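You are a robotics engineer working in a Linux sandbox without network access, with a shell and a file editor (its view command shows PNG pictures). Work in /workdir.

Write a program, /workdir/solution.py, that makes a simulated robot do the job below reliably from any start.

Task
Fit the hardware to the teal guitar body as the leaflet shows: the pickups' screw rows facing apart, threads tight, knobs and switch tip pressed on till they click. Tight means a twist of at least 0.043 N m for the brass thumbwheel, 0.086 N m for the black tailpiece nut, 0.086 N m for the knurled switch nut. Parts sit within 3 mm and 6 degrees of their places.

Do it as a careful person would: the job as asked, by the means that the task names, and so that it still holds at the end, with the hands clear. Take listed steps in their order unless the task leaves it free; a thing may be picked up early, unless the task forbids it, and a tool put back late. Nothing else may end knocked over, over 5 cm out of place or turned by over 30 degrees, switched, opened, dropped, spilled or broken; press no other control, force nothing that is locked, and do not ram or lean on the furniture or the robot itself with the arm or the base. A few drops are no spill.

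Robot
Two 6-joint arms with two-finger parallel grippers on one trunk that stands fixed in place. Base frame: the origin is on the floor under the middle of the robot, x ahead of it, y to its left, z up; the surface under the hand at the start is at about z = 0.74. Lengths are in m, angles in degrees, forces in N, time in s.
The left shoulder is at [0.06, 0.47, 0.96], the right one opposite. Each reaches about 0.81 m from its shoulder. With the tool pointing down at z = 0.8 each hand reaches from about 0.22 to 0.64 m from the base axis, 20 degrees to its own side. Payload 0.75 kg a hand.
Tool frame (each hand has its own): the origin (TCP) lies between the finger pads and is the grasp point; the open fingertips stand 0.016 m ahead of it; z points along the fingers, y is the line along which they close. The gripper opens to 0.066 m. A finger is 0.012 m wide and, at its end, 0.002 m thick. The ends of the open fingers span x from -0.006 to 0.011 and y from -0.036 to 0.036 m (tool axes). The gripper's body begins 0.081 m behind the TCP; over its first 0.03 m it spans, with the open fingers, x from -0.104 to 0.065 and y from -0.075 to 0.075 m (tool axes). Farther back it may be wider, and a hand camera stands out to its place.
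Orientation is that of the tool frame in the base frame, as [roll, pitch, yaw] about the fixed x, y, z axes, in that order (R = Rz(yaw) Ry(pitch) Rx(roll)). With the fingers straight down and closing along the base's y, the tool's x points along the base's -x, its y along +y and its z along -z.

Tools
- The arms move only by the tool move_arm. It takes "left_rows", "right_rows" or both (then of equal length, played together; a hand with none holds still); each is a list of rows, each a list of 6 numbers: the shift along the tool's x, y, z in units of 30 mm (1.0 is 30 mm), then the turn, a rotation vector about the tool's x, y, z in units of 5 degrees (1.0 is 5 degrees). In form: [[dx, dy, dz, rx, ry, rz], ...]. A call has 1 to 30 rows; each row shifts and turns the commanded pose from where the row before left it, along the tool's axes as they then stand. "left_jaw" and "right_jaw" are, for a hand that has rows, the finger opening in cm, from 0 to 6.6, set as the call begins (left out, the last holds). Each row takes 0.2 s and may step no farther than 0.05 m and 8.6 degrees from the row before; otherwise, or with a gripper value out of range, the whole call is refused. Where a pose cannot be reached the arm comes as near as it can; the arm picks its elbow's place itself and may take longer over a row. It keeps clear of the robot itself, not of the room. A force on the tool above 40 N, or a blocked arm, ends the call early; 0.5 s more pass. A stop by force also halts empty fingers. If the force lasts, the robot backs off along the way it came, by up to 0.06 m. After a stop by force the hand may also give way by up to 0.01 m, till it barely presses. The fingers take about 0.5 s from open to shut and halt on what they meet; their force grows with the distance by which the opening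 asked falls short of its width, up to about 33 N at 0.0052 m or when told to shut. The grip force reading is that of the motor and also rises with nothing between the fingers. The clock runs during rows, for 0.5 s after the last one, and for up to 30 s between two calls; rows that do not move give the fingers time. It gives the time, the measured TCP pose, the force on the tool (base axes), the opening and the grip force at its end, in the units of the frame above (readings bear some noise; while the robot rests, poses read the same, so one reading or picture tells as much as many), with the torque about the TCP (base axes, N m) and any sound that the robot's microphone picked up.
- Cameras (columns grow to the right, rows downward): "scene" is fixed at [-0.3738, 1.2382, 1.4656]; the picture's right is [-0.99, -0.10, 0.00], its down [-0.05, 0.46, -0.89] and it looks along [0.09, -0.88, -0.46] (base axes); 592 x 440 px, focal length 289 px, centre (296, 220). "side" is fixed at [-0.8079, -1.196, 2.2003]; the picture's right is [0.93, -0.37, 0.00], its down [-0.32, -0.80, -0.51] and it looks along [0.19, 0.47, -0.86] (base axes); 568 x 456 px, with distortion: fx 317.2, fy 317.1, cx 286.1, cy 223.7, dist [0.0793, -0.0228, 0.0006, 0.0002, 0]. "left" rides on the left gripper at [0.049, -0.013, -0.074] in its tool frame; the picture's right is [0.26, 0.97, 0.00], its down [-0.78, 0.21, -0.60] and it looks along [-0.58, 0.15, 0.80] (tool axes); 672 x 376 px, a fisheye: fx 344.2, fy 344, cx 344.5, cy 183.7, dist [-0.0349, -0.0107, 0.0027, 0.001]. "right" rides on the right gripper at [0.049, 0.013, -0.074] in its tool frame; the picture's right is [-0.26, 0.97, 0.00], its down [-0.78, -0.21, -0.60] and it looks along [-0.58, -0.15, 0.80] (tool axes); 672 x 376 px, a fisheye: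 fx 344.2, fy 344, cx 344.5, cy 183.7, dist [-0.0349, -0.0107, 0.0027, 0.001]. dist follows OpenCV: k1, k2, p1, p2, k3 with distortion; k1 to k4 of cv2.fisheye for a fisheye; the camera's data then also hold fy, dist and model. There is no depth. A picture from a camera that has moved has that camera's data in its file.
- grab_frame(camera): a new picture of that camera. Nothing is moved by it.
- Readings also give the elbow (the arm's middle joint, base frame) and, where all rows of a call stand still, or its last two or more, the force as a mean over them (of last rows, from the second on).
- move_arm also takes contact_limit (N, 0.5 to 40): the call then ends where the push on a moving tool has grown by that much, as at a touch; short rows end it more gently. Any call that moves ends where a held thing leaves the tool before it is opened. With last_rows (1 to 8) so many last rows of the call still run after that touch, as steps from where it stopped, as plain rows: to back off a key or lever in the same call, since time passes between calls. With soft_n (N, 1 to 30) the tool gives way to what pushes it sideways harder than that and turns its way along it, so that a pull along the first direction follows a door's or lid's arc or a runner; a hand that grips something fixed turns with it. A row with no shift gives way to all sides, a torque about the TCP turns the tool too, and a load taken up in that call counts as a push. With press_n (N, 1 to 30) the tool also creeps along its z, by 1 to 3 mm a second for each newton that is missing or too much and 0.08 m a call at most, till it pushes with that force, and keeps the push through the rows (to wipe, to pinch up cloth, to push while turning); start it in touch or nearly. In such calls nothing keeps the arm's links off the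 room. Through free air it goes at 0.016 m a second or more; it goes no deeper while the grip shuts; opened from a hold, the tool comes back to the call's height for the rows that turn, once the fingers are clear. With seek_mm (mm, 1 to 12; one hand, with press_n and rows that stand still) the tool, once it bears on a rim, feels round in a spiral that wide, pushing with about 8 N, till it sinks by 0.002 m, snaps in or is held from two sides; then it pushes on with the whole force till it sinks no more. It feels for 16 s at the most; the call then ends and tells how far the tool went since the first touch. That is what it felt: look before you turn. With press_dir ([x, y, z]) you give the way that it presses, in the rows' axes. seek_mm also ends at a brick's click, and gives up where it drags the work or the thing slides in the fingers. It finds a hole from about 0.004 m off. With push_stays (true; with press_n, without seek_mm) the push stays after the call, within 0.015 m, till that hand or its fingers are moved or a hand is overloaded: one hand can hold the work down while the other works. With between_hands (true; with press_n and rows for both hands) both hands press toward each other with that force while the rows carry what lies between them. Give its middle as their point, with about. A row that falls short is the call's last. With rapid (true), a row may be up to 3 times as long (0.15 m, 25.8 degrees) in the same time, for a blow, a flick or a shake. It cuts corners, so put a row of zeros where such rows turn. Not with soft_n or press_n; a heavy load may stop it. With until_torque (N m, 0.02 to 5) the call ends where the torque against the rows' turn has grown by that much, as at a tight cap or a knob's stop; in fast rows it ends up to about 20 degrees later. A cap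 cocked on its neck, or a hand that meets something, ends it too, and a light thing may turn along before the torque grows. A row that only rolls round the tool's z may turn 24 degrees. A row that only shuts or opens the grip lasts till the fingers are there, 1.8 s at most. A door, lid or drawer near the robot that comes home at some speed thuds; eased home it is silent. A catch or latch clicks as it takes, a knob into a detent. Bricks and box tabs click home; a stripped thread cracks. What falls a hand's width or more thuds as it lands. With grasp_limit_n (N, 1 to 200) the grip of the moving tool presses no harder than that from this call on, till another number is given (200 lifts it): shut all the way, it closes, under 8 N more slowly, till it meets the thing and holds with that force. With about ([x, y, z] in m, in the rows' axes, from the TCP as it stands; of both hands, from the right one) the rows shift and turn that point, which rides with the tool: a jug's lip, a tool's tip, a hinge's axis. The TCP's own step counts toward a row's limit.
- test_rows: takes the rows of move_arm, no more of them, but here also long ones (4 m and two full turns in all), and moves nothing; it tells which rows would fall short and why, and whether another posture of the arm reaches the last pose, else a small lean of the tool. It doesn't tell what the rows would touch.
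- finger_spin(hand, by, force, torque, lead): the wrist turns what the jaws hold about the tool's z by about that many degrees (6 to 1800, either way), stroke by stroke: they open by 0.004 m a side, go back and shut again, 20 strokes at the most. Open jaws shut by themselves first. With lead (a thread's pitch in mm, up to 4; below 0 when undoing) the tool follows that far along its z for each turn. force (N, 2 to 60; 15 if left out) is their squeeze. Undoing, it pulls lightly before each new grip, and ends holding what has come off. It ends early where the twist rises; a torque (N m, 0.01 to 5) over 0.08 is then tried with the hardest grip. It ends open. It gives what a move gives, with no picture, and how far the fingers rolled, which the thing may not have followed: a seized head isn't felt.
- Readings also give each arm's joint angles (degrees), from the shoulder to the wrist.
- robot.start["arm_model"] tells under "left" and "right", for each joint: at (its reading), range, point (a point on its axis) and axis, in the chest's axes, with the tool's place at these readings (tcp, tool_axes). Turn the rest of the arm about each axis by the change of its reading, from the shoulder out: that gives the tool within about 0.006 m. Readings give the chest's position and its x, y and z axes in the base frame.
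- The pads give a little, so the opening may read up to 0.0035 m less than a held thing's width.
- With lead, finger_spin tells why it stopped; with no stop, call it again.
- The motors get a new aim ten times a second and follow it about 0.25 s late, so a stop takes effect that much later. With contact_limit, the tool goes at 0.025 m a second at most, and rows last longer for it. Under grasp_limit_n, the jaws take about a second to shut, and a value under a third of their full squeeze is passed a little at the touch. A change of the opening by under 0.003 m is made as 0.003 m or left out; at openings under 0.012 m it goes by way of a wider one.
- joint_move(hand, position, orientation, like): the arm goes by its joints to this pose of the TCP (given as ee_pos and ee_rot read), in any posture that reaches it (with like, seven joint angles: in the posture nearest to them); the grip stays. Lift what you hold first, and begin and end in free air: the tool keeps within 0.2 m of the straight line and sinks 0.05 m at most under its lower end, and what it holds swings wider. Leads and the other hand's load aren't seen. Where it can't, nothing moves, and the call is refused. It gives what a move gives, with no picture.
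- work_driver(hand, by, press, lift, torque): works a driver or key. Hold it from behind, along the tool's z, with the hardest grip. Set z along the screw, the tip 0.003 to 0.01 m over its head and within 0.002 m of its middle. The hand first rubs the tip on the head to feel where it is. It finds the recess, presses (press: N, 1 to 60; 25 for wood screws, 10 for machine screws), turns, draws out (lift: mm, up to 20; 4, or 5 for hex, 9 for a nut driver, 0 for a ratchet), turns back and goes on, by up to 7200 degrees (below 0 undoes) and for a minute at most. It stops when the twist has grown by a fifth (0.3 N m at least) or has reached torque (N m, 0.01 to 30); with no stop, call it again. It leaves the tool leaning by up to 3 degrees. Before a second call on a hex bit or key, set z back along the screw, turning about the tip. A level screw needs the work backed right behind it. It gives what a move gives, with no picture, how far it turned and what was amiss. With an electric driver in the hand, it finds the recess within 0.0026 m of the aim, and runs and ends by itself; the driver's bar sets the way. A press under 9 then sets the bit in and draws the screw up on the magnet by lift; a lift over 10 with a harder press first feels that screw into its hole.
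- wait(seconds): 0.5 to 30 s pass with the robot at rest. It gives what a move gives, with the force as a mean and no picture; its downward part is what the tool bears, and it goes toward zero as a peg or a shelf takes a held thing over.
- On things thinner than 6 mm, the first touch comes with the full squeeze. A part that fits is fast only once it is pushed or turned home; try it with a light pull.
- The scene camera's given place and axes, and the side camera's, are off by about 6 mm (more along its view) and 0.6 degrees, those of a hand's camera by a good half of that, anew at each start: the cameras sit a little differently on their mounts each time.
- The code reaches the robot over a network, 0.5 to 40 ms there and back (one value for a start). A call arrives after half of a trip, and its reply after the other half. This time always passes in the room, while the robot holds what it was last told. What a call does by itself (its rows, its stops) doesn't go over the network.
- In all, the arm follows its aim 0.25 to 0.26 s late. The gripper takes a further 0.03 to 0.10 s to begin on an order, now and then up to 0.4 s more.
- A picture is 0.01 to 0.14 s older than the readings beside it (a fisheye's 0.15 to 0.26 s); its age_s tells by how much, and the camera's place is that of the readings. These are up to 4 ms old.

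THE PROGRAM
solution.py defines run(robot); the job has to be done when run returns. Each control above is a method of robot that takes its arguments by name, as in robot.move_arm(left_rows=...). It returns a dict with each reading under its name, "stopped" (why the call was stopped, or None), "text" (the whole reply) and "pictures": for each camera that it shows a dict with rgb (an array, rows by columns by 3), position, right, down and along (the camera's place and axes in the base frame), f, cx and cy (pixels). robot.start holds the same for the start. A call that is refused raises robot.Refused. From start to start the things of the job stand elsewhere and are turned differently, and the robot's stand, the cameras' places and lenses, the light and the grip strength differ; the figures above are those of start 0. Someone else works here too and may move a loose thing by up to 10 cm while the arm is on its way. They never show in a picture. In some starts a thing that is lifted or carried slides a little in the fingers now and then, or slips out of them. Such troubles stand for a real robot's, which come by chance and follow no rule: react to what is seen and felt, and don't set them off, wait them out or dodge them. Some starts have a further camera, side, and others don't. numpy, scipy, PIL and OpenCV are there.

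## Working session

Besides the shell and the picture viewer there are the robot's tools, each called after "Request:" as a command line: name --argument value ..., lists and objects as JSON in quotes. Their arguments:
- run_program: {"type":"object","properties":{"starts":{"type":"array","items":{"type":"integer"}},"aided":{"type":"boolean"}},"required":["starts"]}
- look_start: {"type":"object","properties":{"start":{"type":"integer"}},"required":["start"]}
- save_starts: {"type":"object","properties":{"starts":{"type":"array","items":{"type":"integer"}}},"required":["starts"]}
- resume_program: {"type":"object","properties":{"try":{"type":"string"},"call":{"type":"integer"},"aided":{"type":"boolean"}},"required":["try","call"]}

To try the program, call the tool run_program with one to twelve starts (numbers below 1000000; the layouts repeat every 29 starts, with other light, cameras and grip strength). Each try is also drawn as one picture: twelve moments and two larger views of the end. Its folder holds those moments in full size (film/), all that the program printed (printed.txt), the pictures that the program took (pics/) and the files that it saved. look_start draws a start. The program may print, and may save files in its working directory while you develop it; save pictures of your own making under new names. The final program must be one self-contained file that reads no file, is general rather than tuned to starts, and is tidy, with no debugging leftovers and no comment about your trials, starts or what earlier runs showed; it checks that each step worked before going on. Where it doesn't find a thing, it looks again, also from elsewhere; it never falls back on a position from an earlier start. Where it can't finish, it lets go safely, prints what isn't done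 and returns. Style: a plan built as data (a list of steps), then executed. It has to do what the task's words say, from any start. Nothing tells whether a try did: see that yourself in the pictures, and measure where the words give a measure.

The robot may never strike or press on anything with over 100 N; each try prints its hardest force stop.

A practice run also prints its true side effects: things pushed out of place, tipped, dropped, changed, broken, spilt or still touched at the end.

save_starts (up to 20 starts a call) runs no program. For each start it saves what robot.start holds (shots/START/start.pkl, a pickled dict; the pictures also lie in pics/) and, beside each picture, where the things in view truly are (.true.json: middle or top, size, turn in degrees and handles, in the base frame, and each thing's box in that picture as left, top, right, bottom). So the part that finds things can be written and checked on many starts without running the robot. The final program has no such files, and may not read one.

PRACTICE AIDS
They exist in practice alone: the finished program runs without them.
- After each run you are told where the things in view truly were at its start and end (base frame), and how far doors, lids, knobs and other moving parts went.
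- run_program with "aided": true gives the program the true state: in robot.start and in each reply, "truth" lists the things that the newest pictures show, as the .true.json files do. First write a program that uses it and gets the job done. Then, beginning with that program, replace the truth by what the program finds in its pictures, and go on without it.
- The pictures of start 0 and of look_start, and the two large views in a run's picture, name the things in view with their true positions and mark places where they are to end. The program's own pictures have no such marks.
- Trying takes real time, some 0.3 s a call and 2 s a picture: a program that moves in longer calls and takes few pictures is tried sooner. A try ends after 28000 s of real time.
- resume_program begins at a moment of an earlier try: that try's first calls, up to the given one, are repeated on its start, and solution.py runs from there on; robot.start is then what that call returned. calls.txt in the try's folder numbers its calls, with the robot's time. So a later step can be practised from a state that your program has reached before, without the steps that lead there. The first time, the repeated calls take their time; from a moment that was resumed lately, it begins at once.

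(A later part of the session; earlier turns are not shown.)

Request:
run_program --starts '[0]' --aided true

```text
start 0: the program ran to its end; ended at 18 s after 32 calls; force stops 0; side effects: none; picture: runs/004_start0/film.png
truly, at the start (base frame, m): teal guitar body middle [0.447, 0.027, 0.776], turned -90.0 degrees; covered pickup middle [0.292, 0.309, 0.752], turned 105.0 degrees; cream pickup ring middle [0.463, 0.3, 0.744], turned -97.0 degrees; covered pickup middle [0.344, 0.398, 0.752], turned 30.0 degrees; cream pickup ring middle [0.47, 0.389, 0.744], turned -80.0 degrees; six-saddle bridge middle [0.551, 0.368, 0.747], turned -11.0 degrees; chrome tailpiece middle [0.614, 0.359, 0.747], turned 169.0 degrees; cream control panel middle [0.326, -0.385, 0.756], turned 45.0 degrees; output jack middle [0.644, -0.309, 0.753], turned -110.0 degrees; round switch plate middle [0.46, -0.433, 0.741], turned -93.0 degrees; black pickguard middle [0.573, -0.277, 0.749], turned -90.0 degrees; black tailpiece nut middle [0.424, -0.337, 0.747], turned -110.0 degrees; brass thumbwheel middle [0.509, -0.347, 0.744], turned -87.0 degrees; black tailpiece nut middle [0.687, -0.363, 0.747], turned 33.0 degrees; chrome dome knob middle [0.41, -0.264, 0.75], turned 108.0 degrees; chrome dome knob middle [0.624, -0.443, 0.75], turned -29.0 degrees
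truly, at the end (base frame, m): teal guitar body middle [0.447, 0.027, 0.776], turned -90.0 degrees; covered pickup middle [0.292, 0.309, 0.752], turned 105.0 degrees; cream pickup ring middle [0.463, 0.3, 0.744], turned -97.0 degrees; covered pickup middle [0.344, 0.398, 0.752], turned 30.0 degrees; cream pickup ring middle [0.47, 0.389, 0.744], turned -80.0 degrees; six-saddle bridge middle [0.551, 0.368, 0.747], turned -11.0 degrees; chrome tailpiece middle [0.614, 0.359, 0.747], turned 169.0 degrees; cream control panel middle [0.326, -0.385, 0.756], turned 45.0 degrees; output jack middle [0.644, -0.309, 0.753], turned -110.0 degrees; round switch plate middle [0.46, -0.433, 0.741], turned -93.0 degrees; black pickguard middle [0.573, -0.277, 0.749], turned -90.0 degrees; black tailpiece nut middle [0.424, -0.337, 0.747], turned -110.0 degrees; brass thumbwheel middle [0.509, -0.347, 0.744], turned -87.0 degrees; black tailpiece nut middle [0.687, -0.363, 0.747], turned 33.0 degrees; chrome dome knob middle [0.41, -0.264, 0.75], turned 108.0 degrees; chrome dome knob middle [0.624, -0.443, 0.75], turned -29.0 degrees
': [0.019, 0.019, 0.019], 'yaw': 108.0, 'tilt': 0, 'foot_top_z': [0.74, 0.759]}, {'name': 'chrome dome knob', 'centre': [0.624, -0.443, 0.75], 'size': [0.019, 0.019, 0.019], 'yaw': -29.0, 'tilt': 0, 'foot_top_z': [0.74, 0.759]}]}
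go [0.7121 0.18   0.99  ] err [-188.8  -81.7   39.7] [ 2.4  9.5 -0.2] None [] [40.9, 51.3, 0.0, 14.8, -6.4, 100.0, 23.8] [-7.9, 7.1, -0.7]
go [0.7121 0.1    0.99  ] err [-187.2   -1.8   39.7] [ 2.1  9.2 -0.2] None [] [40.8, 52.1, 0.0, 13.3, -6.4, 100.3, 23.7] [-2.8, 1.0, 2.3]
go [0.7121 0.02   0.99  ] err [-184.9   77.3   37. ] [ 2.   9.  -0.1] None [] [40.7, 53.1, 0.0, 11.8, -6.5, 100.5, 23.5] [-0.5, -0.4, 2.3]
go [ 0.7121 -0.06    0.99  ] err [-183.7  156.8   35.3] [ 1.9  8.9 -0.3] None [] [40.7, 53.4, 0.0, 11.7, -6.5, 100.3, 23.5] [-0.2, 0.0, 1.9]
go [ 0.7121 -0.14    0.99  ] err [-183.6  236.9   34.9] [ 1.9  8.9 -0.3] None [] [40.6, 53.4, 0.0, 11.8, -6.5, 100.2, 23.5] [-0.1, -0.7, 1.4]
go [ 0.6711 -0.14    0.915 ] err [-141.8  236.3  108.9] [ 1.8  8.7 -0.2] None [] [40.6, 51.4, 0.0, 16.0, -6.4, 97.7, 23.8] [2.8, -2.2, 3.7]
go [ 0.6711 -0.06    0.915 ] err [-141.4  155.8  109.7] [ 1.6  8.6 -0.2] None [] [40.6, 52.3, 0.0, 14.0, -6.4, 98.6, 23.7] [-5.4, 5.2, 0.3]
go [0.6711 0.02   0.915 ] err [-138.5   74.6  103.8] [ 1.9  8.4 -0.2] None [] [40.6, 54.3, 0.0, 11.3, -6.7, 99.3, 23.5] [-0.1, 0.8, 1.0]
go [0.6711 0.1    0.915 ] err [-133.8   -4.1   99.7] [ 1.7  8.1 -0.2] None [] [40.2, 53.9, 0.0, 13.0, -6.6, 97.7, 23.4] [-4.8, 2.7, 2.2]
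go [0.6711 0.18   0.915 ] err [-9.8 -3.1 -3.9] [0.4 1.4 0.2] None [] [27.5, 65.0, 0.0, 13.1, -5.2, 78.8, 12.7] [-4.6, 1.5, 1.5]
go [0.6328 0.18   0.845 ] err [  2.3   3.  -19. ] [ 0.5  0.9 -0.1] None [] [27.9, 57.4, 0.0, 43.4, -5.0, 60.8, 14.5] [28.5, -14.4, -3.9]
go [0.6328 0.1    0.845 ] err [ 1.  24.3 18.5] [-0.8 -1.6  0.1] None [] [32.9, 68.0, 0.0, 15.9, -6.5, 75.3, 18.5] [-12.1, 8.3, 1.0]
go [0.6328 0.02   0.845 ] err [  1.7 101.9  21.4] [-1.1 -2.1  0.2] None [] [33.1, 69.5, 0.0, 12.4, -6.5, 76.7, 18.6] [0.8, -0.3, 2.7]
go [ 0.6328 -0.06    0.845 ] err [-1.000e-01  1.808e+02  1.810e+01] [-1.  -1.8  0.1] None [] [33.3, 69.7, 0.0, 12.5, -6.6, 76.8, 18.8] [1.7, -0.8, 2.4]
go [ 0.6328 -0.14    0.845 ] err [ -1.2 259.6  13.6] [-0.7 -1.5  0.2] None [] [33.4, 70.3, 0.0, 12.2, -6.7, 77.0, 18.9] [1.4, -0.6, 0.9]
taken
dict_keys(['stopped', 'text', 'taken', 'truth', 'pictures'])
go [0.42 0.05 1.  ] err [ -0.8   0.4 -15.4] [ 1.2  0.2 -0.7] None [] [49.7, 48.6, 0.0, 27.8, -0.7, 104.6, 48.8] [-5.5, 5.8, -8.5]
```

```bash
cd /workdir; ls -R runs/004_start0 | head -80; head -c 3000 runs/004_start0/printed.txt; echo; cat runs/004_start0/calls.txt | cut -c1-250 | head -20
```

```text
runs/004_start0:
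calls.txt
film
film.png
pics
printed.txt
solution.py

runs/004_start0/film:
00_0s.png
01_0s.png
02_5s.png
03_5s.png
04_5s.png
05_11s.png
06_11s.png
07_18s.png
08_18s.png
09_18s.png
10_18s.png
11_18s.png

runs/004_start0/pics:
000_left.json
000_left.png
000_right.json
000_right.png
000_scene.json
000_scene.png
000_side.json
000_side.png
003_left.json
003_left.png
005_left.json
005_left.png
007_left.json
007_left.png
010_left.json
010_left.png
012_left.json
012_left.png
014_left.json
014_left.png
016_left.json
016_left.png
018_left.json
018_left.png
020_left.json
020_left.png
023_left.json
023_left.png
025_left.json
025_left.png
027_left.json
027_left.png
029_left.json
029_left.png
031_left.json
031_left.png
033_left.json
033_left.png
go [0.42 0.05 1.05] err [-1.9 -0.2  3.9] [-0.3  0.1  0. ] None [] [51.6, 40.9, 0.0, 29.1, -5.8, 101.8, 35.1] [-15.9, 19.3, -11.0]
t: 1.5
left_ee_pos: [0.4181, 0.0498, 1.0539]
left_ee_rot: [-179.7, 10.0, 165.1]
left_contact_force: [-15.9, 19.3, -11.0]
left_moment: [-0.2, -0.09, -0.02]
left_finger_gap: 0.066
left_finger_force: 0.1
left_joint angles: [51.6, 40.9, 0.0, 29.1, -5.8, 101.8, 35.1]
left_elbow: [0.21, 0.281, 1.1483]
right_ee_pos: [0.3546, -0.2211, 0.9983]
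right_ee_rot: [-179.6, -0.5, -179.9]
right_contact_force: [-0.4, -1.0, -0.7]
right_moment: [0.07, 0.02, 0.02]
right_finger_gap: 0.066
right_finger_force: 0.0
right_joint angles: [40.2, 6.4, 0.0, 93.8, 0.0, 80.4, 40.0]
right_elbow: [0.131, -0.4099, 1.251]
left joints allow a turn about the tool's z of: [210.0, -140.0]
chest position: [-0.0, -0.0001, 0.96]
chest axes: [[1.0, 0.0, 0.0], [0.0, 1.0, 0.0], [0.0, 0.0, 1.0]]
{'stopped': None, 't': 1.5, 'left_ee_pos': [0.4181, 0.0498, 1.0539], 'left_ee_rot': [-179.7, 10.0, 165.1], 'left_contact_force': [-15.9, 19.3, -11.0], 'left_moment': [-0.2, -0.09, -0.02], 'left_finger_gap': 0.066, 'left_finger_force': 0.1, 'left_joint angles': [51.6, 40.9, 0.0, 29.1, -5.8, 101.8, 35.1], 'left_elbow': [0.21, 0.281, 1.1483], 'right_ee_pos': [0.3546, -0.2211, 0.9983], 'right_ee_rot': [-179.6, -0.5, -179.9], 'right_contact_force': [-0.4, -1.0, -0.7], 'right_moment': [0.07, 0.02, 0.02], 'right_finger_gap': 0.066, 'right_finger_force': 0.0, 'right_joint angles': [40.2, 6.4, 0.0, 93.8, 0.0, 80.4, 40.0], 'right_elbow': [0.131, -0.4099, 1.251], "left joints allow a turn about the tool's z of": [210.0, -140.0], 'chest position': [-0.0, -0.0001, 0.96], 'chest axes': [[1.0, 0.0, 0.0], [0.0, 1.0, 0.0], [0.0, 0.0, 1.0]], 'truth': [{'name': 'teal guitar body', 'centre': [0.447, 0.027, 0.776], 'size': [0.415, 0.322, 0.066], 'yaw': -90.0, 'tilt': 0, 'foot_top_z': [0.743, 0.809]}, {'name': 'covered pickup', 'centre': [0.292, 0.309, 0.752], 'size': [0.038, 0.07, 0.024], 'yaw': 105.0, 'tilt': 0, 'foot_top_z': [0.74, 0.764]}, {'name': 'cream pickup ring', 'centre': [0.463, 0.3, 0.744], 'size': [0.049, 0.081, 0.008], 'yaw': -97.0, 'tilt': 0, 'foot_top_z': [0.74, 0.748]}, {'name': 'covered pickup', 'centre': [0.344, 0.398, 0.752], 'size': [0.038, 0.07, 0.024], 'yaw':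 30.0, 'tilt': 0, 'foot_top_z': [0.74, 0.764]}, {'name': 'cream pickup ring', 'centre': [0.47, 0.389, 0.744], 'size': [0.049, 0.081, 0.008], 'yaw': -80.0, 'tilt': 0, 'foot_top_z': [0.74, 0.748]}, {'name': 'six-saddle bridge', 'centre': [0.551, 0.368, 0.747], 'size': [0.014, 0.088, 0.014], 'yaw': -11.0, 'tilt': 0, 'foot_top_z': [0.74, 0.754]}, {'name': 'chrome tailpiece', 'centre': [0.614, 0.359, 0.747], 'size': [0.019, 0.101, 0.014], 'yaw': 169.0, 'tilt': 0, 'foot_top_z': [0.74, 0.754]}, {'name': 'cream control panel', 'centre': [0.326, -0.385, 0.756], 'size': [0.158, 0.034, 0.032], 'yaw': 45.0, 'tilt': 0, 'foot_top_z': [0.74, 0.772]}, {'name': 'output jack', 'centre': [0.644, -0.309, 0.753], 'size': [0.03, 0.03, 0.026]
1 1.5 s move_arm
2 3.0 s move_arm
3 3.1 s grab_frame
4 3.8 s move_arm
5 3.8 s grab_frame
6 4.6 s move_arm
7 4.6 s grab_frame
8 5.3 s move_arm
9 5.4 s grab_frame
10 6.1 s move_arm
11 6.1 s grab_frame
12 6.9 s move_arm
13 6.9 s grab_frame
14 7.7 s move_arm
15 7.7 s grab_frame
16 8.4 s move_arm
17 8.4 s grab_frame
18 9.2 s move_arm
19 9.2 s grab_frame
20 11.2 s move_arm
```

View /workdir/runs/004_start0/film.png

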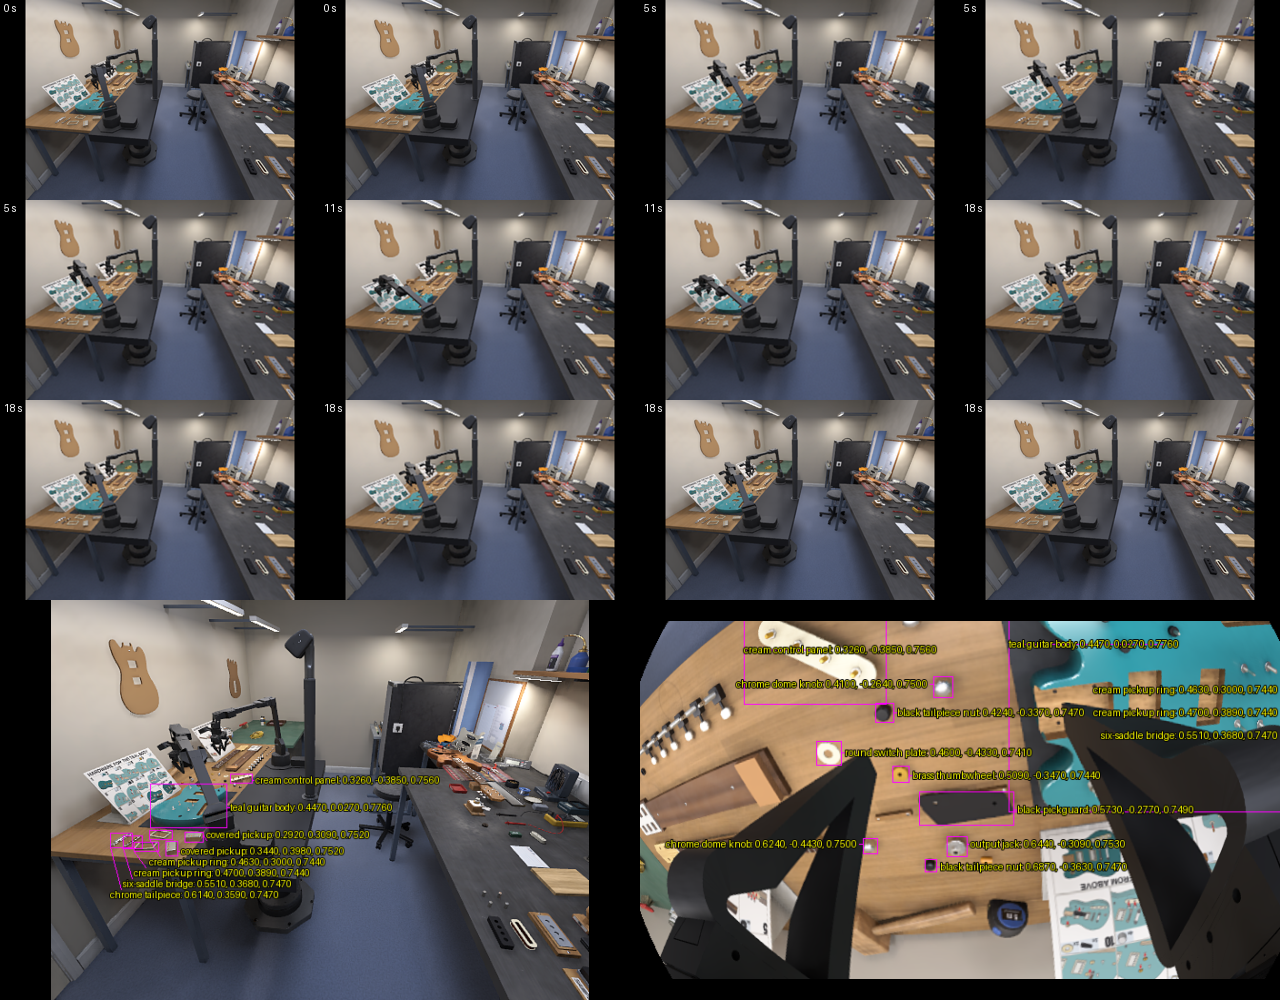

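```bash
cd /workdir; cat > dev/kin0.py <<'EOF'
import numpy as np,pickle
from scipy.spatial.transform import Rotation as Rot
np.set_printoptions(precision=4,suppress=True,linewidth=200)
def fk(m,q):
    T=np.eye(4);pts=[];axs=[]
    for i in range(7):
        a=np.array(m['axis'][i]);p=np.array(m['point'][i])
        pts.append(T[:3,:3]@p+T[:3,3]);axs.append(T[:3,:3]@a)
        if np.linalg.norm(a)<.5: continue
        R=Rot.from_rotvec(a/np.linalg.norm(a)*np.radians(q[i]-m['at'][i])).as_matrix()
        M=np.eye(4);M[:3,:3]=R;M[:3,3]=p-R@p;T=T@M
    return T[:3,:3]@m['tcp']+T[:3,3],T[:3,:3]@np.array(m['tool_axes']).T,np.array(pts),np.array(axs)
if __name__=='__main__':
  for s in [0,5]:
    d=pickle.load(open(f'shots/{s}/start.pkl','rb'))
    for h in ['left','right']:
        m=d['arm_model'][h]
        for q in ([0]*7,):
            p,R,pts,axs=fk(m,q);print(h,p,R,np.hstack([pts,axs]),sep='\n')
  m=pickle.load(open(f'shots/0/start.pkl','rb'))['arm_model']['left']
  p,R,_,_=fk(m,[51.6, 40.9, 0.0, 29.1, -5.8, 101.8, 35.1]);print(p+[0,0,.96],Rot.from_matrix(R).as_euler('xyz',degrees=True))
EOF
python3 dev/kin0.py
```

```text
left
[0.1194 0.47   0.7999]
[[ 1.      0.0007 -0.0009]
 [-0.0007  1.      0.    ]
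 [ 0.0008 -0.      1.    ]]
[[ 0.06    0.47   -0.048   0.      0.     -1.    ]
 [ 0.06    0.47    0.     -0.0001  1.      0.    ]
 [ 0.06    0.47    0.      0.      0.      0.    ]
 [ 0.1195  0.47    0.3    -0.0001  1.      0.    ]
 [ 0.1195  0.47    0.5     0.      0.     -1.    ]
 [ 0.1195  0.47    0.6001 -0.0001  1.     -0.    ]
 [ 0.1195  0.47    0.7049  0.0001 -0.     -1.    ]]
right
[ 0.1197 -0.4701  0.7997]
[[ 1.     -0.0007 -0.0007]
 [ 0.0007  1.      0.    ]
 [ 0.0008 -0.      1.    ]]
[[ 0.06   -0.47   -0.0481  0.      0.      1.    ]
 [ 0.06   -0.47    0.      0.0001  1.      0.    ]
 [ 0.06   -0.47    0.      0.      0.      0.    ]
 [ 0.1196 -0.47    0.3     0.0001  1.     -0.    ]
 [ 0.1196 -0.47    0.5    -0.     -0.      1.    ]
 [ 0.1197 -0.47    0.6     0.      1.     -0.    ]
 [ 0.1197 -0.47    0.7047  0.0001  0.      1.    ]]
left
[0.1195 0.4699 0.7998]
[[ 1.      0.0008 -0.0008]
 [-0.0008  1.      0.    ]
 [ 0.0008 -0.      1.    ]]
[[ 0.06    0.47   -0.048   0.      0.     -1.    ]
 [ 0.06    0.47    0.      0.0001  1.      0.    ]
 [ 0.06    0.47    0.      0.      0.      0.    ]
 [ 0.1196  0.47    0.3     0.0001  1.     -0.    ]
 [ 0.1196  0.47    0.5     0.     -0.0001 -1.    ]
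 [ 0.1196  0.4701  0.5999 -0.      1.     -0.0001]
 [ 0.1196  0.47    0.7048 -0.     -0.     -1.    ]]
right
[ 0.1194 -0.47    0.7998]
[[ 1.     -0.0007 -0.0008]
 [ 0.0008  1.     -0.0001]
 [ 0.0008  0.0001  1.    ]]
[[ 0.06   -0.47   -0.048   0.      0.      1.    ]
 [ 0.06   -0.47   -0.     -0.      1.      0.    ]
 [ 0.06   -0.47   -0.      0.      0.      0.    ]
 [ 0.1195 -0.47    0.3    -0.      1.      0.    ]
 [ 0.1195 -0.47    0.5    -0.0001 -0.      1.    ]
 [ 0.1194 -0.47    0.6     0.      1.      0.    ]
 [ 0.1194 -0.47    0.7048 -0.     -0.0001  1.    ]]
[0.4182 0.0501 1.0536] [-179.7054    9.9593  165.1726]
```

View /workdir/runs/004_start0/pics/025_left.png

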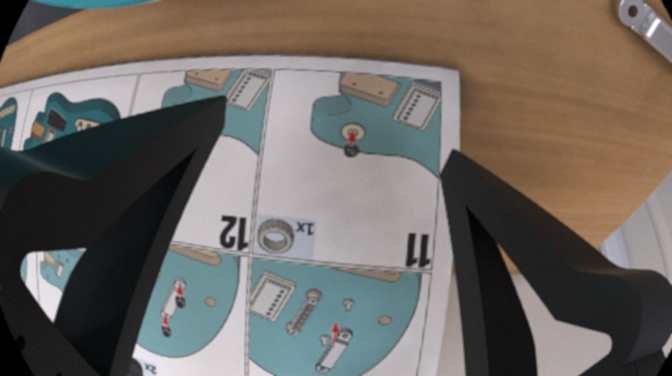

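```bash
cd /workdir; cat > dev/kin.py <<'EOF'
import numpy as np
from scipy.spatial.transform import Rotation as Rot
np.set_printoptions(precision=4,suppress=True,linewidth=200)
def Rz(a):c,s=np.cos(a),np.sin(a);return np.array([[c,-s,0],[s,c,0],[0,0,1]])
def Ry(a):c,s=np.cos(a),np.sin(a);return np.array([[c,0,s],[0,1,0],[-s,0,c]])
def Rx(a):c,s=np.cos(a),np.sin(a);return np.array([[1,0,0],[0,c,-s],[0,s,c]])
def Rm(e): return Rot.from_euler('xyz',e,degrees=True).as_matrix()
SG={'left':-1,'right':1}
def shoulder(h): return np.array([0.06,-SG[h]*0.47,0.96])
LIM=np.radians([[-175,175],[-104,70],[2,178],[-175,175],[-105,126],[-175,175]])
def fk(h,q):
    s=SG[h];R=Rz(s*q[0])@Ry(q[1]);p=shoulder(h)+R@[0.05955,0,0.3]
    R=R@Ry(q[2]);p=p+R@[0,0,0.3];R=R@Rz(s*q[3])@Ry(q[4])@Rz(s*q[5])
    return p+R@[0,0,0.1998],R
def ik(h,p,R,flip=False):
    s=SG[h];w=p-R[:,2]*0.1998-shoulder(h);a1=np.arctan2(w[1],w[0]);r=np.hypot(w[0],w[1]);d=np.hypot(r,w[2])
    l1=np.hypot(0.05955,0.3);l2=0.3;b=np.arctan2(0.05955,0.3)
    c=(d*d-l1*l1-l2*l2)/(2*l1*l2)
    if abs(c)>1:return None
    e=np.arccos(c);q2=np.arctan2(r,w[2])-np.arctan2(l2*np.sin(e),l1+l2*np.cos(e))-b;q4=e+b
    M=(Rz(a1)@Ry(q2+q4)).T@R
    q6=np.arccos(np.clip(M[2,2],-1,1));q5=np.arctan2(M[1,2],M[0,2]);q7=np.arctan2(M[2,1],-M[2,0])
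    if flip:q6=-q6;q5=(q5+2*np.pi)%(2*np.pi)-np.pi;q7=(q7+2*np.pi)%(2*np.pi)-np.pi
    return np.array([s*a1,q2,q4,s*q5,q6,s*q7])
def ok(q,m=np.radians(2)): return q is not None and np.all(q>LIM[:,0]+m) and np.all(q<LIM[:,1]-m)
def camtool(h):
    s=SG[h]
    al=np.array([-0.578,-s*0.154,0.801]);ri=np.array([-s*0.2588,0.9659,0]);al/=np.linalg.norm(al);dn=np.cross(al,ri)
    return np.array([0.049,s*0.013,-0.074]),np.array([ri,dn,al]).T
EOF
cat > dev/plan_leaf.py <<'EOF'
import sys;sys.path.insert(0,'dev')
from kin import *
import pickle
d=pickle.load(open('shots/0/start.pkl','rb'))
for h in SG:
    R=Rm(d[h+'_ee_rot']);p=np.array(d[h+'_ee_pos']);P=d['pictures'][h]
    print(np.degrees(ik(h,p,R)),d[h+'_joint angles'],R.T@(P['position']-p),R.T@np.array([P['right'],P['down'],P['along']]).T,camtool(h))
n=np.array([-0.877,0,0.48]);out=[]
for h,ys in (('left',[0.18,0.10,0.02]),('right',[-0.14,-0.06])):
  for z in [0.96,0.885,0.80]:
    for y in ys:
        P=np.array([0.67+(z-0.75)*0.547,y,z]);best=None
        ct,Rc=camtool(h)
        for dist in (0.15,0.17,0.2,0.24):
          for ay in range(-40,41,10):
            for az in range(-20,21,10):
              a=Rz(np.radians(ay))@Ry(np.radians(az))@(-n)
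              for roll in range(0,360,20):
                x=np.cross([0,0,-1],a);x/=np.linalg.norm(x);Rw=np.array([x,np.cross(a,x),a]).T@Rz(np.radians(roll))@Rx(np.radians(-8))
                R=Rw@Rc.T;p=P-a*dist-R@ct
                for fl in (0,1):
                    q=ik(h,p,R,fl)
                    if not ok(q) or q[2]<np.radians(25) or abs(q[4])<0.2 or abs(q[3])>1.5:continue
                    pts=p+np.array([[0,.04,.016],[0,-.04,.016]]+[[a_,b_,c_] for a_ in(-.104,.08) for b_ in(-.075,.075) for c_ in(-.081,-.2)])@R.T
                    if ((pts-P)@n).min()<0.04 or pts[:,2].min()<0.835:continue
                    c=dist*300+abs(ay)*.3+abs(az)*.3+abs(q[5])*2+abs(q[3])*3
                    if best is None or c<best[0]:best=(c,dist,ay,az,roll,p,R,q)
        print(h,y,z,best and best[:6],best and np.degrees(best[7]).round())
        if best: out.append((h,best[5].round(4).tolist(),Rot.from_matrix(best[6]).as_euler('xyz',degrees=True).round(2).tolist(),np.insert(np.degrees(best[7]),2,0).round(1).tolist()))
open('dev/leafposes.txt','w').write(repr(out))
EOF
python3 dev/plan_leaf.py
```

```text
[54.2182 28.1469 67.3913 -0.0052 85.322  54.1156] [54.2, 28.2, 0.0, 67.3, 0.0, 85.4, 54.1] [ 0.0492 -0.0128 -0.0734] [[ 0.2569 -0.7748 -0.5775]
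 [ 0.9664  0.2057  0.1541]
 [-0.0007 -0.5977  0.8017]] (array([ 0.049, -0.013, -0.074]), array([[ 0.2588, -0.7739, -0.5782],
       [ 0.9659,  0.2074,  0.154 ],
       [ 0.    , -0.5983,  0.8012]]))
[40.1741  6.4049 93.8671  0.016  80.368  40.0696] [40.2, 6.4, 0.0, 93.9, 0.1, 80.4, 40.0] [ 0.0483  0.0126 -0.0739] [[-0.2553 -0.7758 -0.577 ]
 [ 0.967  -0.2052 -0.1518]
 [-0.0007 -0.5967  0.8025]] (array([ 0.049,  0.013, -0.074]), array([[-0.2588, -0.7739, -0.5782],
       [ 0.9659, -0.2074, -0.154 ],
       [ 0.    , -0.5983,  0.8012]]))
left 0.18 0.96 (np.float64(47.31651814317057), 0.15, 0, 0, 120, array([0.7338, 0.1876, 0.9931])) [20. 56. 27. 13. 48. 47.]
left 0.1 0.96 (np.float64(48.57617599963865), 0.15, 0, 0, 80, array([0.7309, 0.1087, 0.9879])) [28. 54. 43. 10. 14. 87.]
left 0.02 0.96 (np.float64(58.887562406075844), 0.17, 0, 0, 60, array([0.712 , 0.0277, 0.995 ])) [ 37.  64.  26. -44.  17. 160.]
left 0.18 0.885 (np.float64(46.29317791441546), 0.15, 0, 0, 160, array([0.6946, 0.1829, 0.9215])) [26. 56. 32. -6. 57. 28.]
left 0.1 0.885 (np.float64(47.260852054936265), 0.15, 0, 0, 120, array([0.6928, 0.1076, 0.9181])) [29. 54. 44.  5. 31. 57.]
left 0.02 0.885 (np.float64(48.29412076328411), 0.15, 0, 0, 100, array([0.6914, 0.0287, 0.9156])) [36. 65. 28. -5. 26. 87.]
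left 0.18 0.8 (np.float64(55.14631393883532), 0.17, 0, 10, 160, array([0.6396, 0.1829, 0.857 ])) [27. 50. 53. -3. 51. 29.]
left 0.1 0.8 (np.float64(57.79170926550077), 0.17, -10, 10, 160, array([0.641 , 0.1129, 0.857 ])) [31. 64. 27.  0. 64. 22.]
left 0.02 0.8 (np.float64(64.79475879609593), 0.2, -10, 0, 160, array([0.6062, 0.039 , 0.8605])) [ 41.  58.  40. -11.  48.  35.]
right -0.14 0.96 (np.float64(48.05144767094441), 0.15, 0, 0, 260, array([ 0.7324, -0.1487,  0.9906])) [23. 52. 39. 17. 30. 61.]
right -0.06 0.96 (np.float64(51.03884857406535), 0.15, 0, 0, 320, array([ 0.7284, -0.0658,  0.9833])) [ 36.  62.  37.  81. -18.  52.]
right -0.14 0.885 (np.float64(46.487727509936846), 0.15, 0, 0, 220, array([ 0.6939, -0.1456,  0.9202])) [27. 55. 39.  1. 45. 42.]
right -0.06 0.885 (np.float64(47.2206636529276), 0.15, 0, 0, 240, array([ 0.6928, -0.0676,  0.9181])) [32. 64. 26.  0. 40. 63.]
right -0.14 0.8 (np.float64(55.366516296433396), 0.17, 0, 10, 200, array([ 0.6396, -0.1429,  0.857 ])) [31. 56. 42. -4. 57. 33.]
right -0.06 0.8 (np.float64(62.71482334128815), 0.2, 0, 0, 200, array([ 0.6042, -0.0629,  0.8605])) [ 41.  55.  47. -19.  47.  50.]
```

```bash
cd /workdir; cat > dev/explore_base.py <<'EOF'
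import cv2,pickle
class Arm:
    def __init__(s,robot,h):
        s.r=robot;s.h=h;s.upd(robot.start);s.cp=s.p.copy();s.cR=s.R.copy()
    def upd(s,r):
        s.last=r;s.p=np.array(r[s.h+'_ee_pos']);s.R=Rm(r[s.h+'_ee_rot']);s.q=np.radians(np.delete(r[s.h+'_joint angles'],2));return r
    def rep(s,tag,p,R):
        r=s.last;h=s.h
        print(tag,h,'t',r['t'],np.round(p,4),'err',((s.p-p)*1000).round(1),np.degrees(Rot.from_matrix(s.R@R.T).as_rotvec()).round(1),r['stopped'],np.degrees(s.q).round(1),r[h+'_contact_force'],r[h+'_finger_gap'],r[h+'_finger_force'])
    def jm(s,p,R,like=None):
        kw={} if like is None else dict(like=list(like))
        try: s.upd(s.r.joint_move(hand=s.h,position=[float(x) for x in p],orientation=[float(x) for x in Rot.from_matrix(R).as_euler('xyz',degrees=True)],**kw))
        except s.r.Refused as e: print('refused',e);return
        s.cp=np.array(p,float);s.cR=R
        s.rep('jm',np.array(p),R)
    def go(s,p,R,jaw=None,step=0.02,base='cmd',extra=0,**kw):
        p=np.array(p,float)
        p0,R0=(s.cp,s.cR) if base=='cmd' else (s.p,s.R)
        rv=Rot.from_matrix(R0.T@R).as_rotvec()
        n=int(max(1,np.ceil(np.linalg.norm(p-p0)/step),np.ceil(np.degrees(np.linalg.norm(rv))/7)))
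        rows=[];Rc=R0.copy();d=(p-p0)/n
        for i in range(n):
            rows.append(list(Rc.T@d/0.03)+list(np.degrees(rv/n)/5));Rc=Rc@Rot.from_rotvec(rv/n).as_matrix()
        rows=[[float(x) for x in r] for r in rows]+[[0.0]*6]*extra
        for i in range(0,len(rows),30):
            a={s.h+'_rows':rows[i:i+30]}
            if jaw is not None:a[s.h+'_jaw']=jaw
            s.upd(s.r.move_arm(**a,**kw))
        s.cp=p;s.cR=R
        s.rep('go',p,R)
        return s.last
    def pic(s,name=None):
        g=s.r.grab_frame(camera=s.h)
        if name: pickle.dump(dict(pic=g['pictures'][s.h],read={k:v for k,v in s.last.items() if k not in('pictures','truth')},hand=s.h),open(name+'.pkl','wb'))
        return g['pictures'][s.h]
def down(yaw=0,lean=0,laz=0):
    return Rz(np.radians(laz))@Ry(-np.radians(lean))@Rz(np.radians(yaw-laz))@Rm([180,0,180])
EOF
cat dev/kin.py dev/explore_base.py > solution.py; cat >> solution.py <<EOF
POSES=$(cat dev/leafposes.txt)
def run(robot):
    A={h:Arm(robot,h) for h in SG}
    for h in SG:
        a=A[h]
        a.jm([0.45,-SG[h]*0.2,0.98],down(0,20))
        for i,(hh,p,e,q) in enumerate(POSES):
            if hh!=h or abs(q[4])>60 or q[6]>150: continue
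            a.jm(p,Rm(e),q); a.upd(robot.wait(seconds=0.5)); a.pic(f'leaf{i}')
        a.jm([0.4,-SG[h]*0.3,0.98],down(0))
    a=A['left']
    print('--- base test')
    for i in range(4):
        a.upd(robot.move_arm(left_rows=[[0,0,0,0,0,0]])); a.rep('zero',a.cp,a.cR)
    for i in range(6):
        a.go(a.cp+[0,0,-0.002],a.cR)
    for i in range(6):
        a.go(a.cp+[0,0,0.002],a.cR)
    for i in range(6):
        a.go(a.cp+[0,0.001,0],a.cR)
    for i in range(6):
        a.go(a.cp+[0,-0.001,0],a.cR)
    for i in range(6):
        a.go(a.cp+[0.001,0,0],a.cR)
    for i in range(6):
        a.go(a.cp+[-0.001,0,0],a.cR)
    for i in range(4):
        a.go(a.cp+[0,0,-0.03],a.cR)
    for i in range(4):
        a.go(a.cp+[0,0,0.03],a.cR)
EOF
```

```text
(no output)
```

Request:
run_program --starts '[0]'

```text
start 0: the program ran to its end; ended at 73 s after 91 calls; force stops 0; side effects: none; picture: runs/005_start0/film.png
truly, at the start (base frame, m): teal guitar body middle [0.447, 0.027, 0.776], turned -90.0 degrees; covered pickup middle [0.292, 0.309, 0.752], turned 105.0 degrees; cream pickup ring middle [0.463, 0.3, 0.744], turned -97.0 degrees; covered pickup middle [0.344, 0.398, 0.752], turned 30.0 degrees; cream pickup ring middle [0.47, 0.389, 0.744], turned -80.0 degrees; six-saddle bridge middle [0.551, 0.368, 0.747], turned -11.0 degrees; chrome tailpiece middle [0.614, 0.359, 0.747], turned 169.0 degrees; cream control panel middle [0.326, -0.385, 0.756], turned 45.0 degrees; output jack middle [0.644, -0.309, 0.753], turned -110.0 degrees; round switch plate middle [0.46, -0.433, 0.741], turned -93.0 degrees; black pickguard middle [0.573, -0.277, 0.749], turned -90.0 degrees; black tailpiece nut middle [0.424, -0.337, 0.747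], turned -110.0 degrees; brass thumbwheel middle [0.509, -0.347, 0.744], turned -87.0 degrees; black tailpiece nut middle [0.687, -0.363, 0.747], turned 33.0 degrees; chrome dome knob middle [0.41, -0.264, 0.75], turned 108.0 degrees; chrome dome knob middle [0.624, -0.443, 0.75], turned -29.0 degrees
truly, at the end (base frame, m): teal guitar body middle [0.447, 0.027, 0.776], turned -90.0 degrees; covered pickup middle [0.292, 0.309, 0.752], turned 105.0 degrees; cream pickup ring middle [0.463, 0.3, 0.744], turned -97.0 degrees; covered pickup middle [0.344, 0.398, 0.752], turned 30.0 degrees; cream pickup ring middle [0.47, 0.389, 0.744], turned -80.0 degrees; six-saddle bridge middle [0.551, 0.368, 0.747], turned -11.0 degrees; chrome tailpiece middle [0.614, 0.359, 0.747], turned 169.0 degrees; cream control panel middle [0.326, -0.385, 0.756], turned 45.0 degrees; output jack middle [0.644, -0.309, 0.753], turned -110.0 degrees; round switch plate middle [0.46, -0.433, 0.741], turned -93.0 degrees; black pickguard middle [0.573, -0.277, 0.749], turned -90.0 degrees; brass thumbwheel middle [0.569, -0.448, 0.744], turned -114.0 degrees; black tailpiece nut middle [0.424, -0.337, 0.747], turned -110.0 degrees; brass thumbwheel middle [0.509, -0.347, 0.744], turned -87.0 degrees; black tailpiece nut middle [0.687, -0.363, 0.747], turned 33.0 degrees; chrome dome knob middle [0.41, -0.264, 0.75], turned 108.0 degrees
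 left t 59.4 [0.403 0.3   0.98 ] err [-3.   1.  -9.5] [ 0.6  1.2 -0.1] None [26.4  7.  98.6  0.  75.9 26.2] [-8.9, 4.3, -6.3] 0.066 0.1
go left t 60.2 [0.404 0.3   0.98 ] err [-3.4  0.9 -8.7] [ 0.5  1.1 -0.1] None [26.4  7.  98.5  0.  75.9 26.2] [-9.4, 3.5, -6.0] 0.066 0.1
go left t 60.9 [0.405 0.3   0.98 ] err [-3.6  1.  -8. ] [ 0.5  1.  -0.1] None [26.4  7.  98.3  0.  75.9 26.2] [-10.0, 5.3, -5.5] 0.066 0.1
go left t 61.6 [0.406 0.3   0.98 ] err [-3.6  0.9 -6.7] [ 0.4  0.8 -0.1] None [26.3  7.  98.1  0.  76.  26.1] [-11.1, 5.4, -4.5] 0.066 0.2
go left t 62.4 [0.405 0.3   0.98 ] err [-2.4  0.9 -6.5] [ 0.4  0.8 -0.1] None [26.3  7.  98.   0.  76.  26.1] [-9.5, 4.4, -4.1] 0.066 0.0
go left t 63.1 [0.404 0.3   0.98 ] err [-1.3  0.8 -6.4] [ 0.4  0.8 -0.1] None [26.3  7.  98.   0.  76.  26.1] [-5.7, 2.8, -3.5] 0.066 0.1
go left t 63.8 [0.403 0.3   0.98 ] err [-0.2  0.8 -6.3] [ 0.4  0.8 -0.1] None [26.3  7.  98.   0.  76.  26.1] [-1.5, 1.8, -1.5] 0.066 0.0
go left t 64.5 [0.402 0.3   0.98 ] err [ 0.7  0.8 -6.3] [ 0.4  0.8 -0.1] None [26.3  7.  98.   0.  76.  26.1] [1.5, -0.5, 0.9] 0.066 0.1
go left t 65.3 [0.401 0.3   0.98 ] err [ 1.4  0.4 -6.3] [ 0.4  0.8 -0.1] None [26.3  7.  98.   0.  76.  26.2] [6.6, -2.2, 1.3] 0.066 0.1
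go left t 66.0 [0.4  0.3  0.98] err [ 1.3 -0.2 -7.2] [ 0.5  0.9 -0.2] None [26.5  7.  98.1  0.  76.  26.3] [8.4, -3.6, 2.9] 0.066 0.0
go left t 67.0 [0.4  0.3  0.95] err [-0.2  0.8  0.3] [ 0.1  0.2 -0.2] None [ 26.5   7.3 102.1   0.   70.9  26.3] [1.6, -0.1, 6.0] 0.066 0.1
go left t 67.9 [0.4  0.3  0.92] err [0.1 0.5 1.1] [ 0.1  0.2 -0.1] None [ 26.5   9.5 105.1   0.   65.6  26.3] [3.2, 0.1, 6.1] 0.066 0.1
go left t 68.8 [0.4  0.3  0.89] err [-0.1  0.6  0.8] [ 0.1  0.2 -0.1] None [ 26.5  12.1 108.    0.   60.2  26.3] [2.6, -1.7, 5.7] 0.066 0.1
go left t 69.8 [0.4  0.3  0.86] err [-0.7  1.   0.1] [ 0.1  0.2 -0.1] None [ 26.5  15.1 110.4   0.   54.8  26.3] [1.7, -1.7, 4.9] 0.066 0.1
go left t 70.7 [0.4  0.3  0.89] err [ -5.6   3.4 -17.4] [ 1.1  2.2 -0.1] None [ 26.5  14.2 109.    0.   59.3  26.3] [-1.8, 1.5, -7.7] 0.066 0.1
go left t 71.6 [0.4  0.3  0.92] err [ -4.4   2.5 -18.2] [ 1.1  2.2 -0.1] None [ 26.5  11.7 106.2   0.   64.7  26.3] [-0.9, 1.5, -9.4] 0.066 0.0
go left t 72.5 [0.4  0.3  0.95] err [ -3.2   1.7 -17.8] [ 1.1  2.2 -0.2] None [ 26.6   9.4 103.    0.   70.1  26.3] [-0.4, 0.4, -7.9] 0.066 0.0
go left t 73.5 [0.4  0.3  0.98] err [ -2.3   1.1 -18.2] [ 1.1  2.2 -0.2] None [26.6  7.8 99.3  0.  75.5 26.3] [-1.1, 0.1, -7.2] 0.066 0.0
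```

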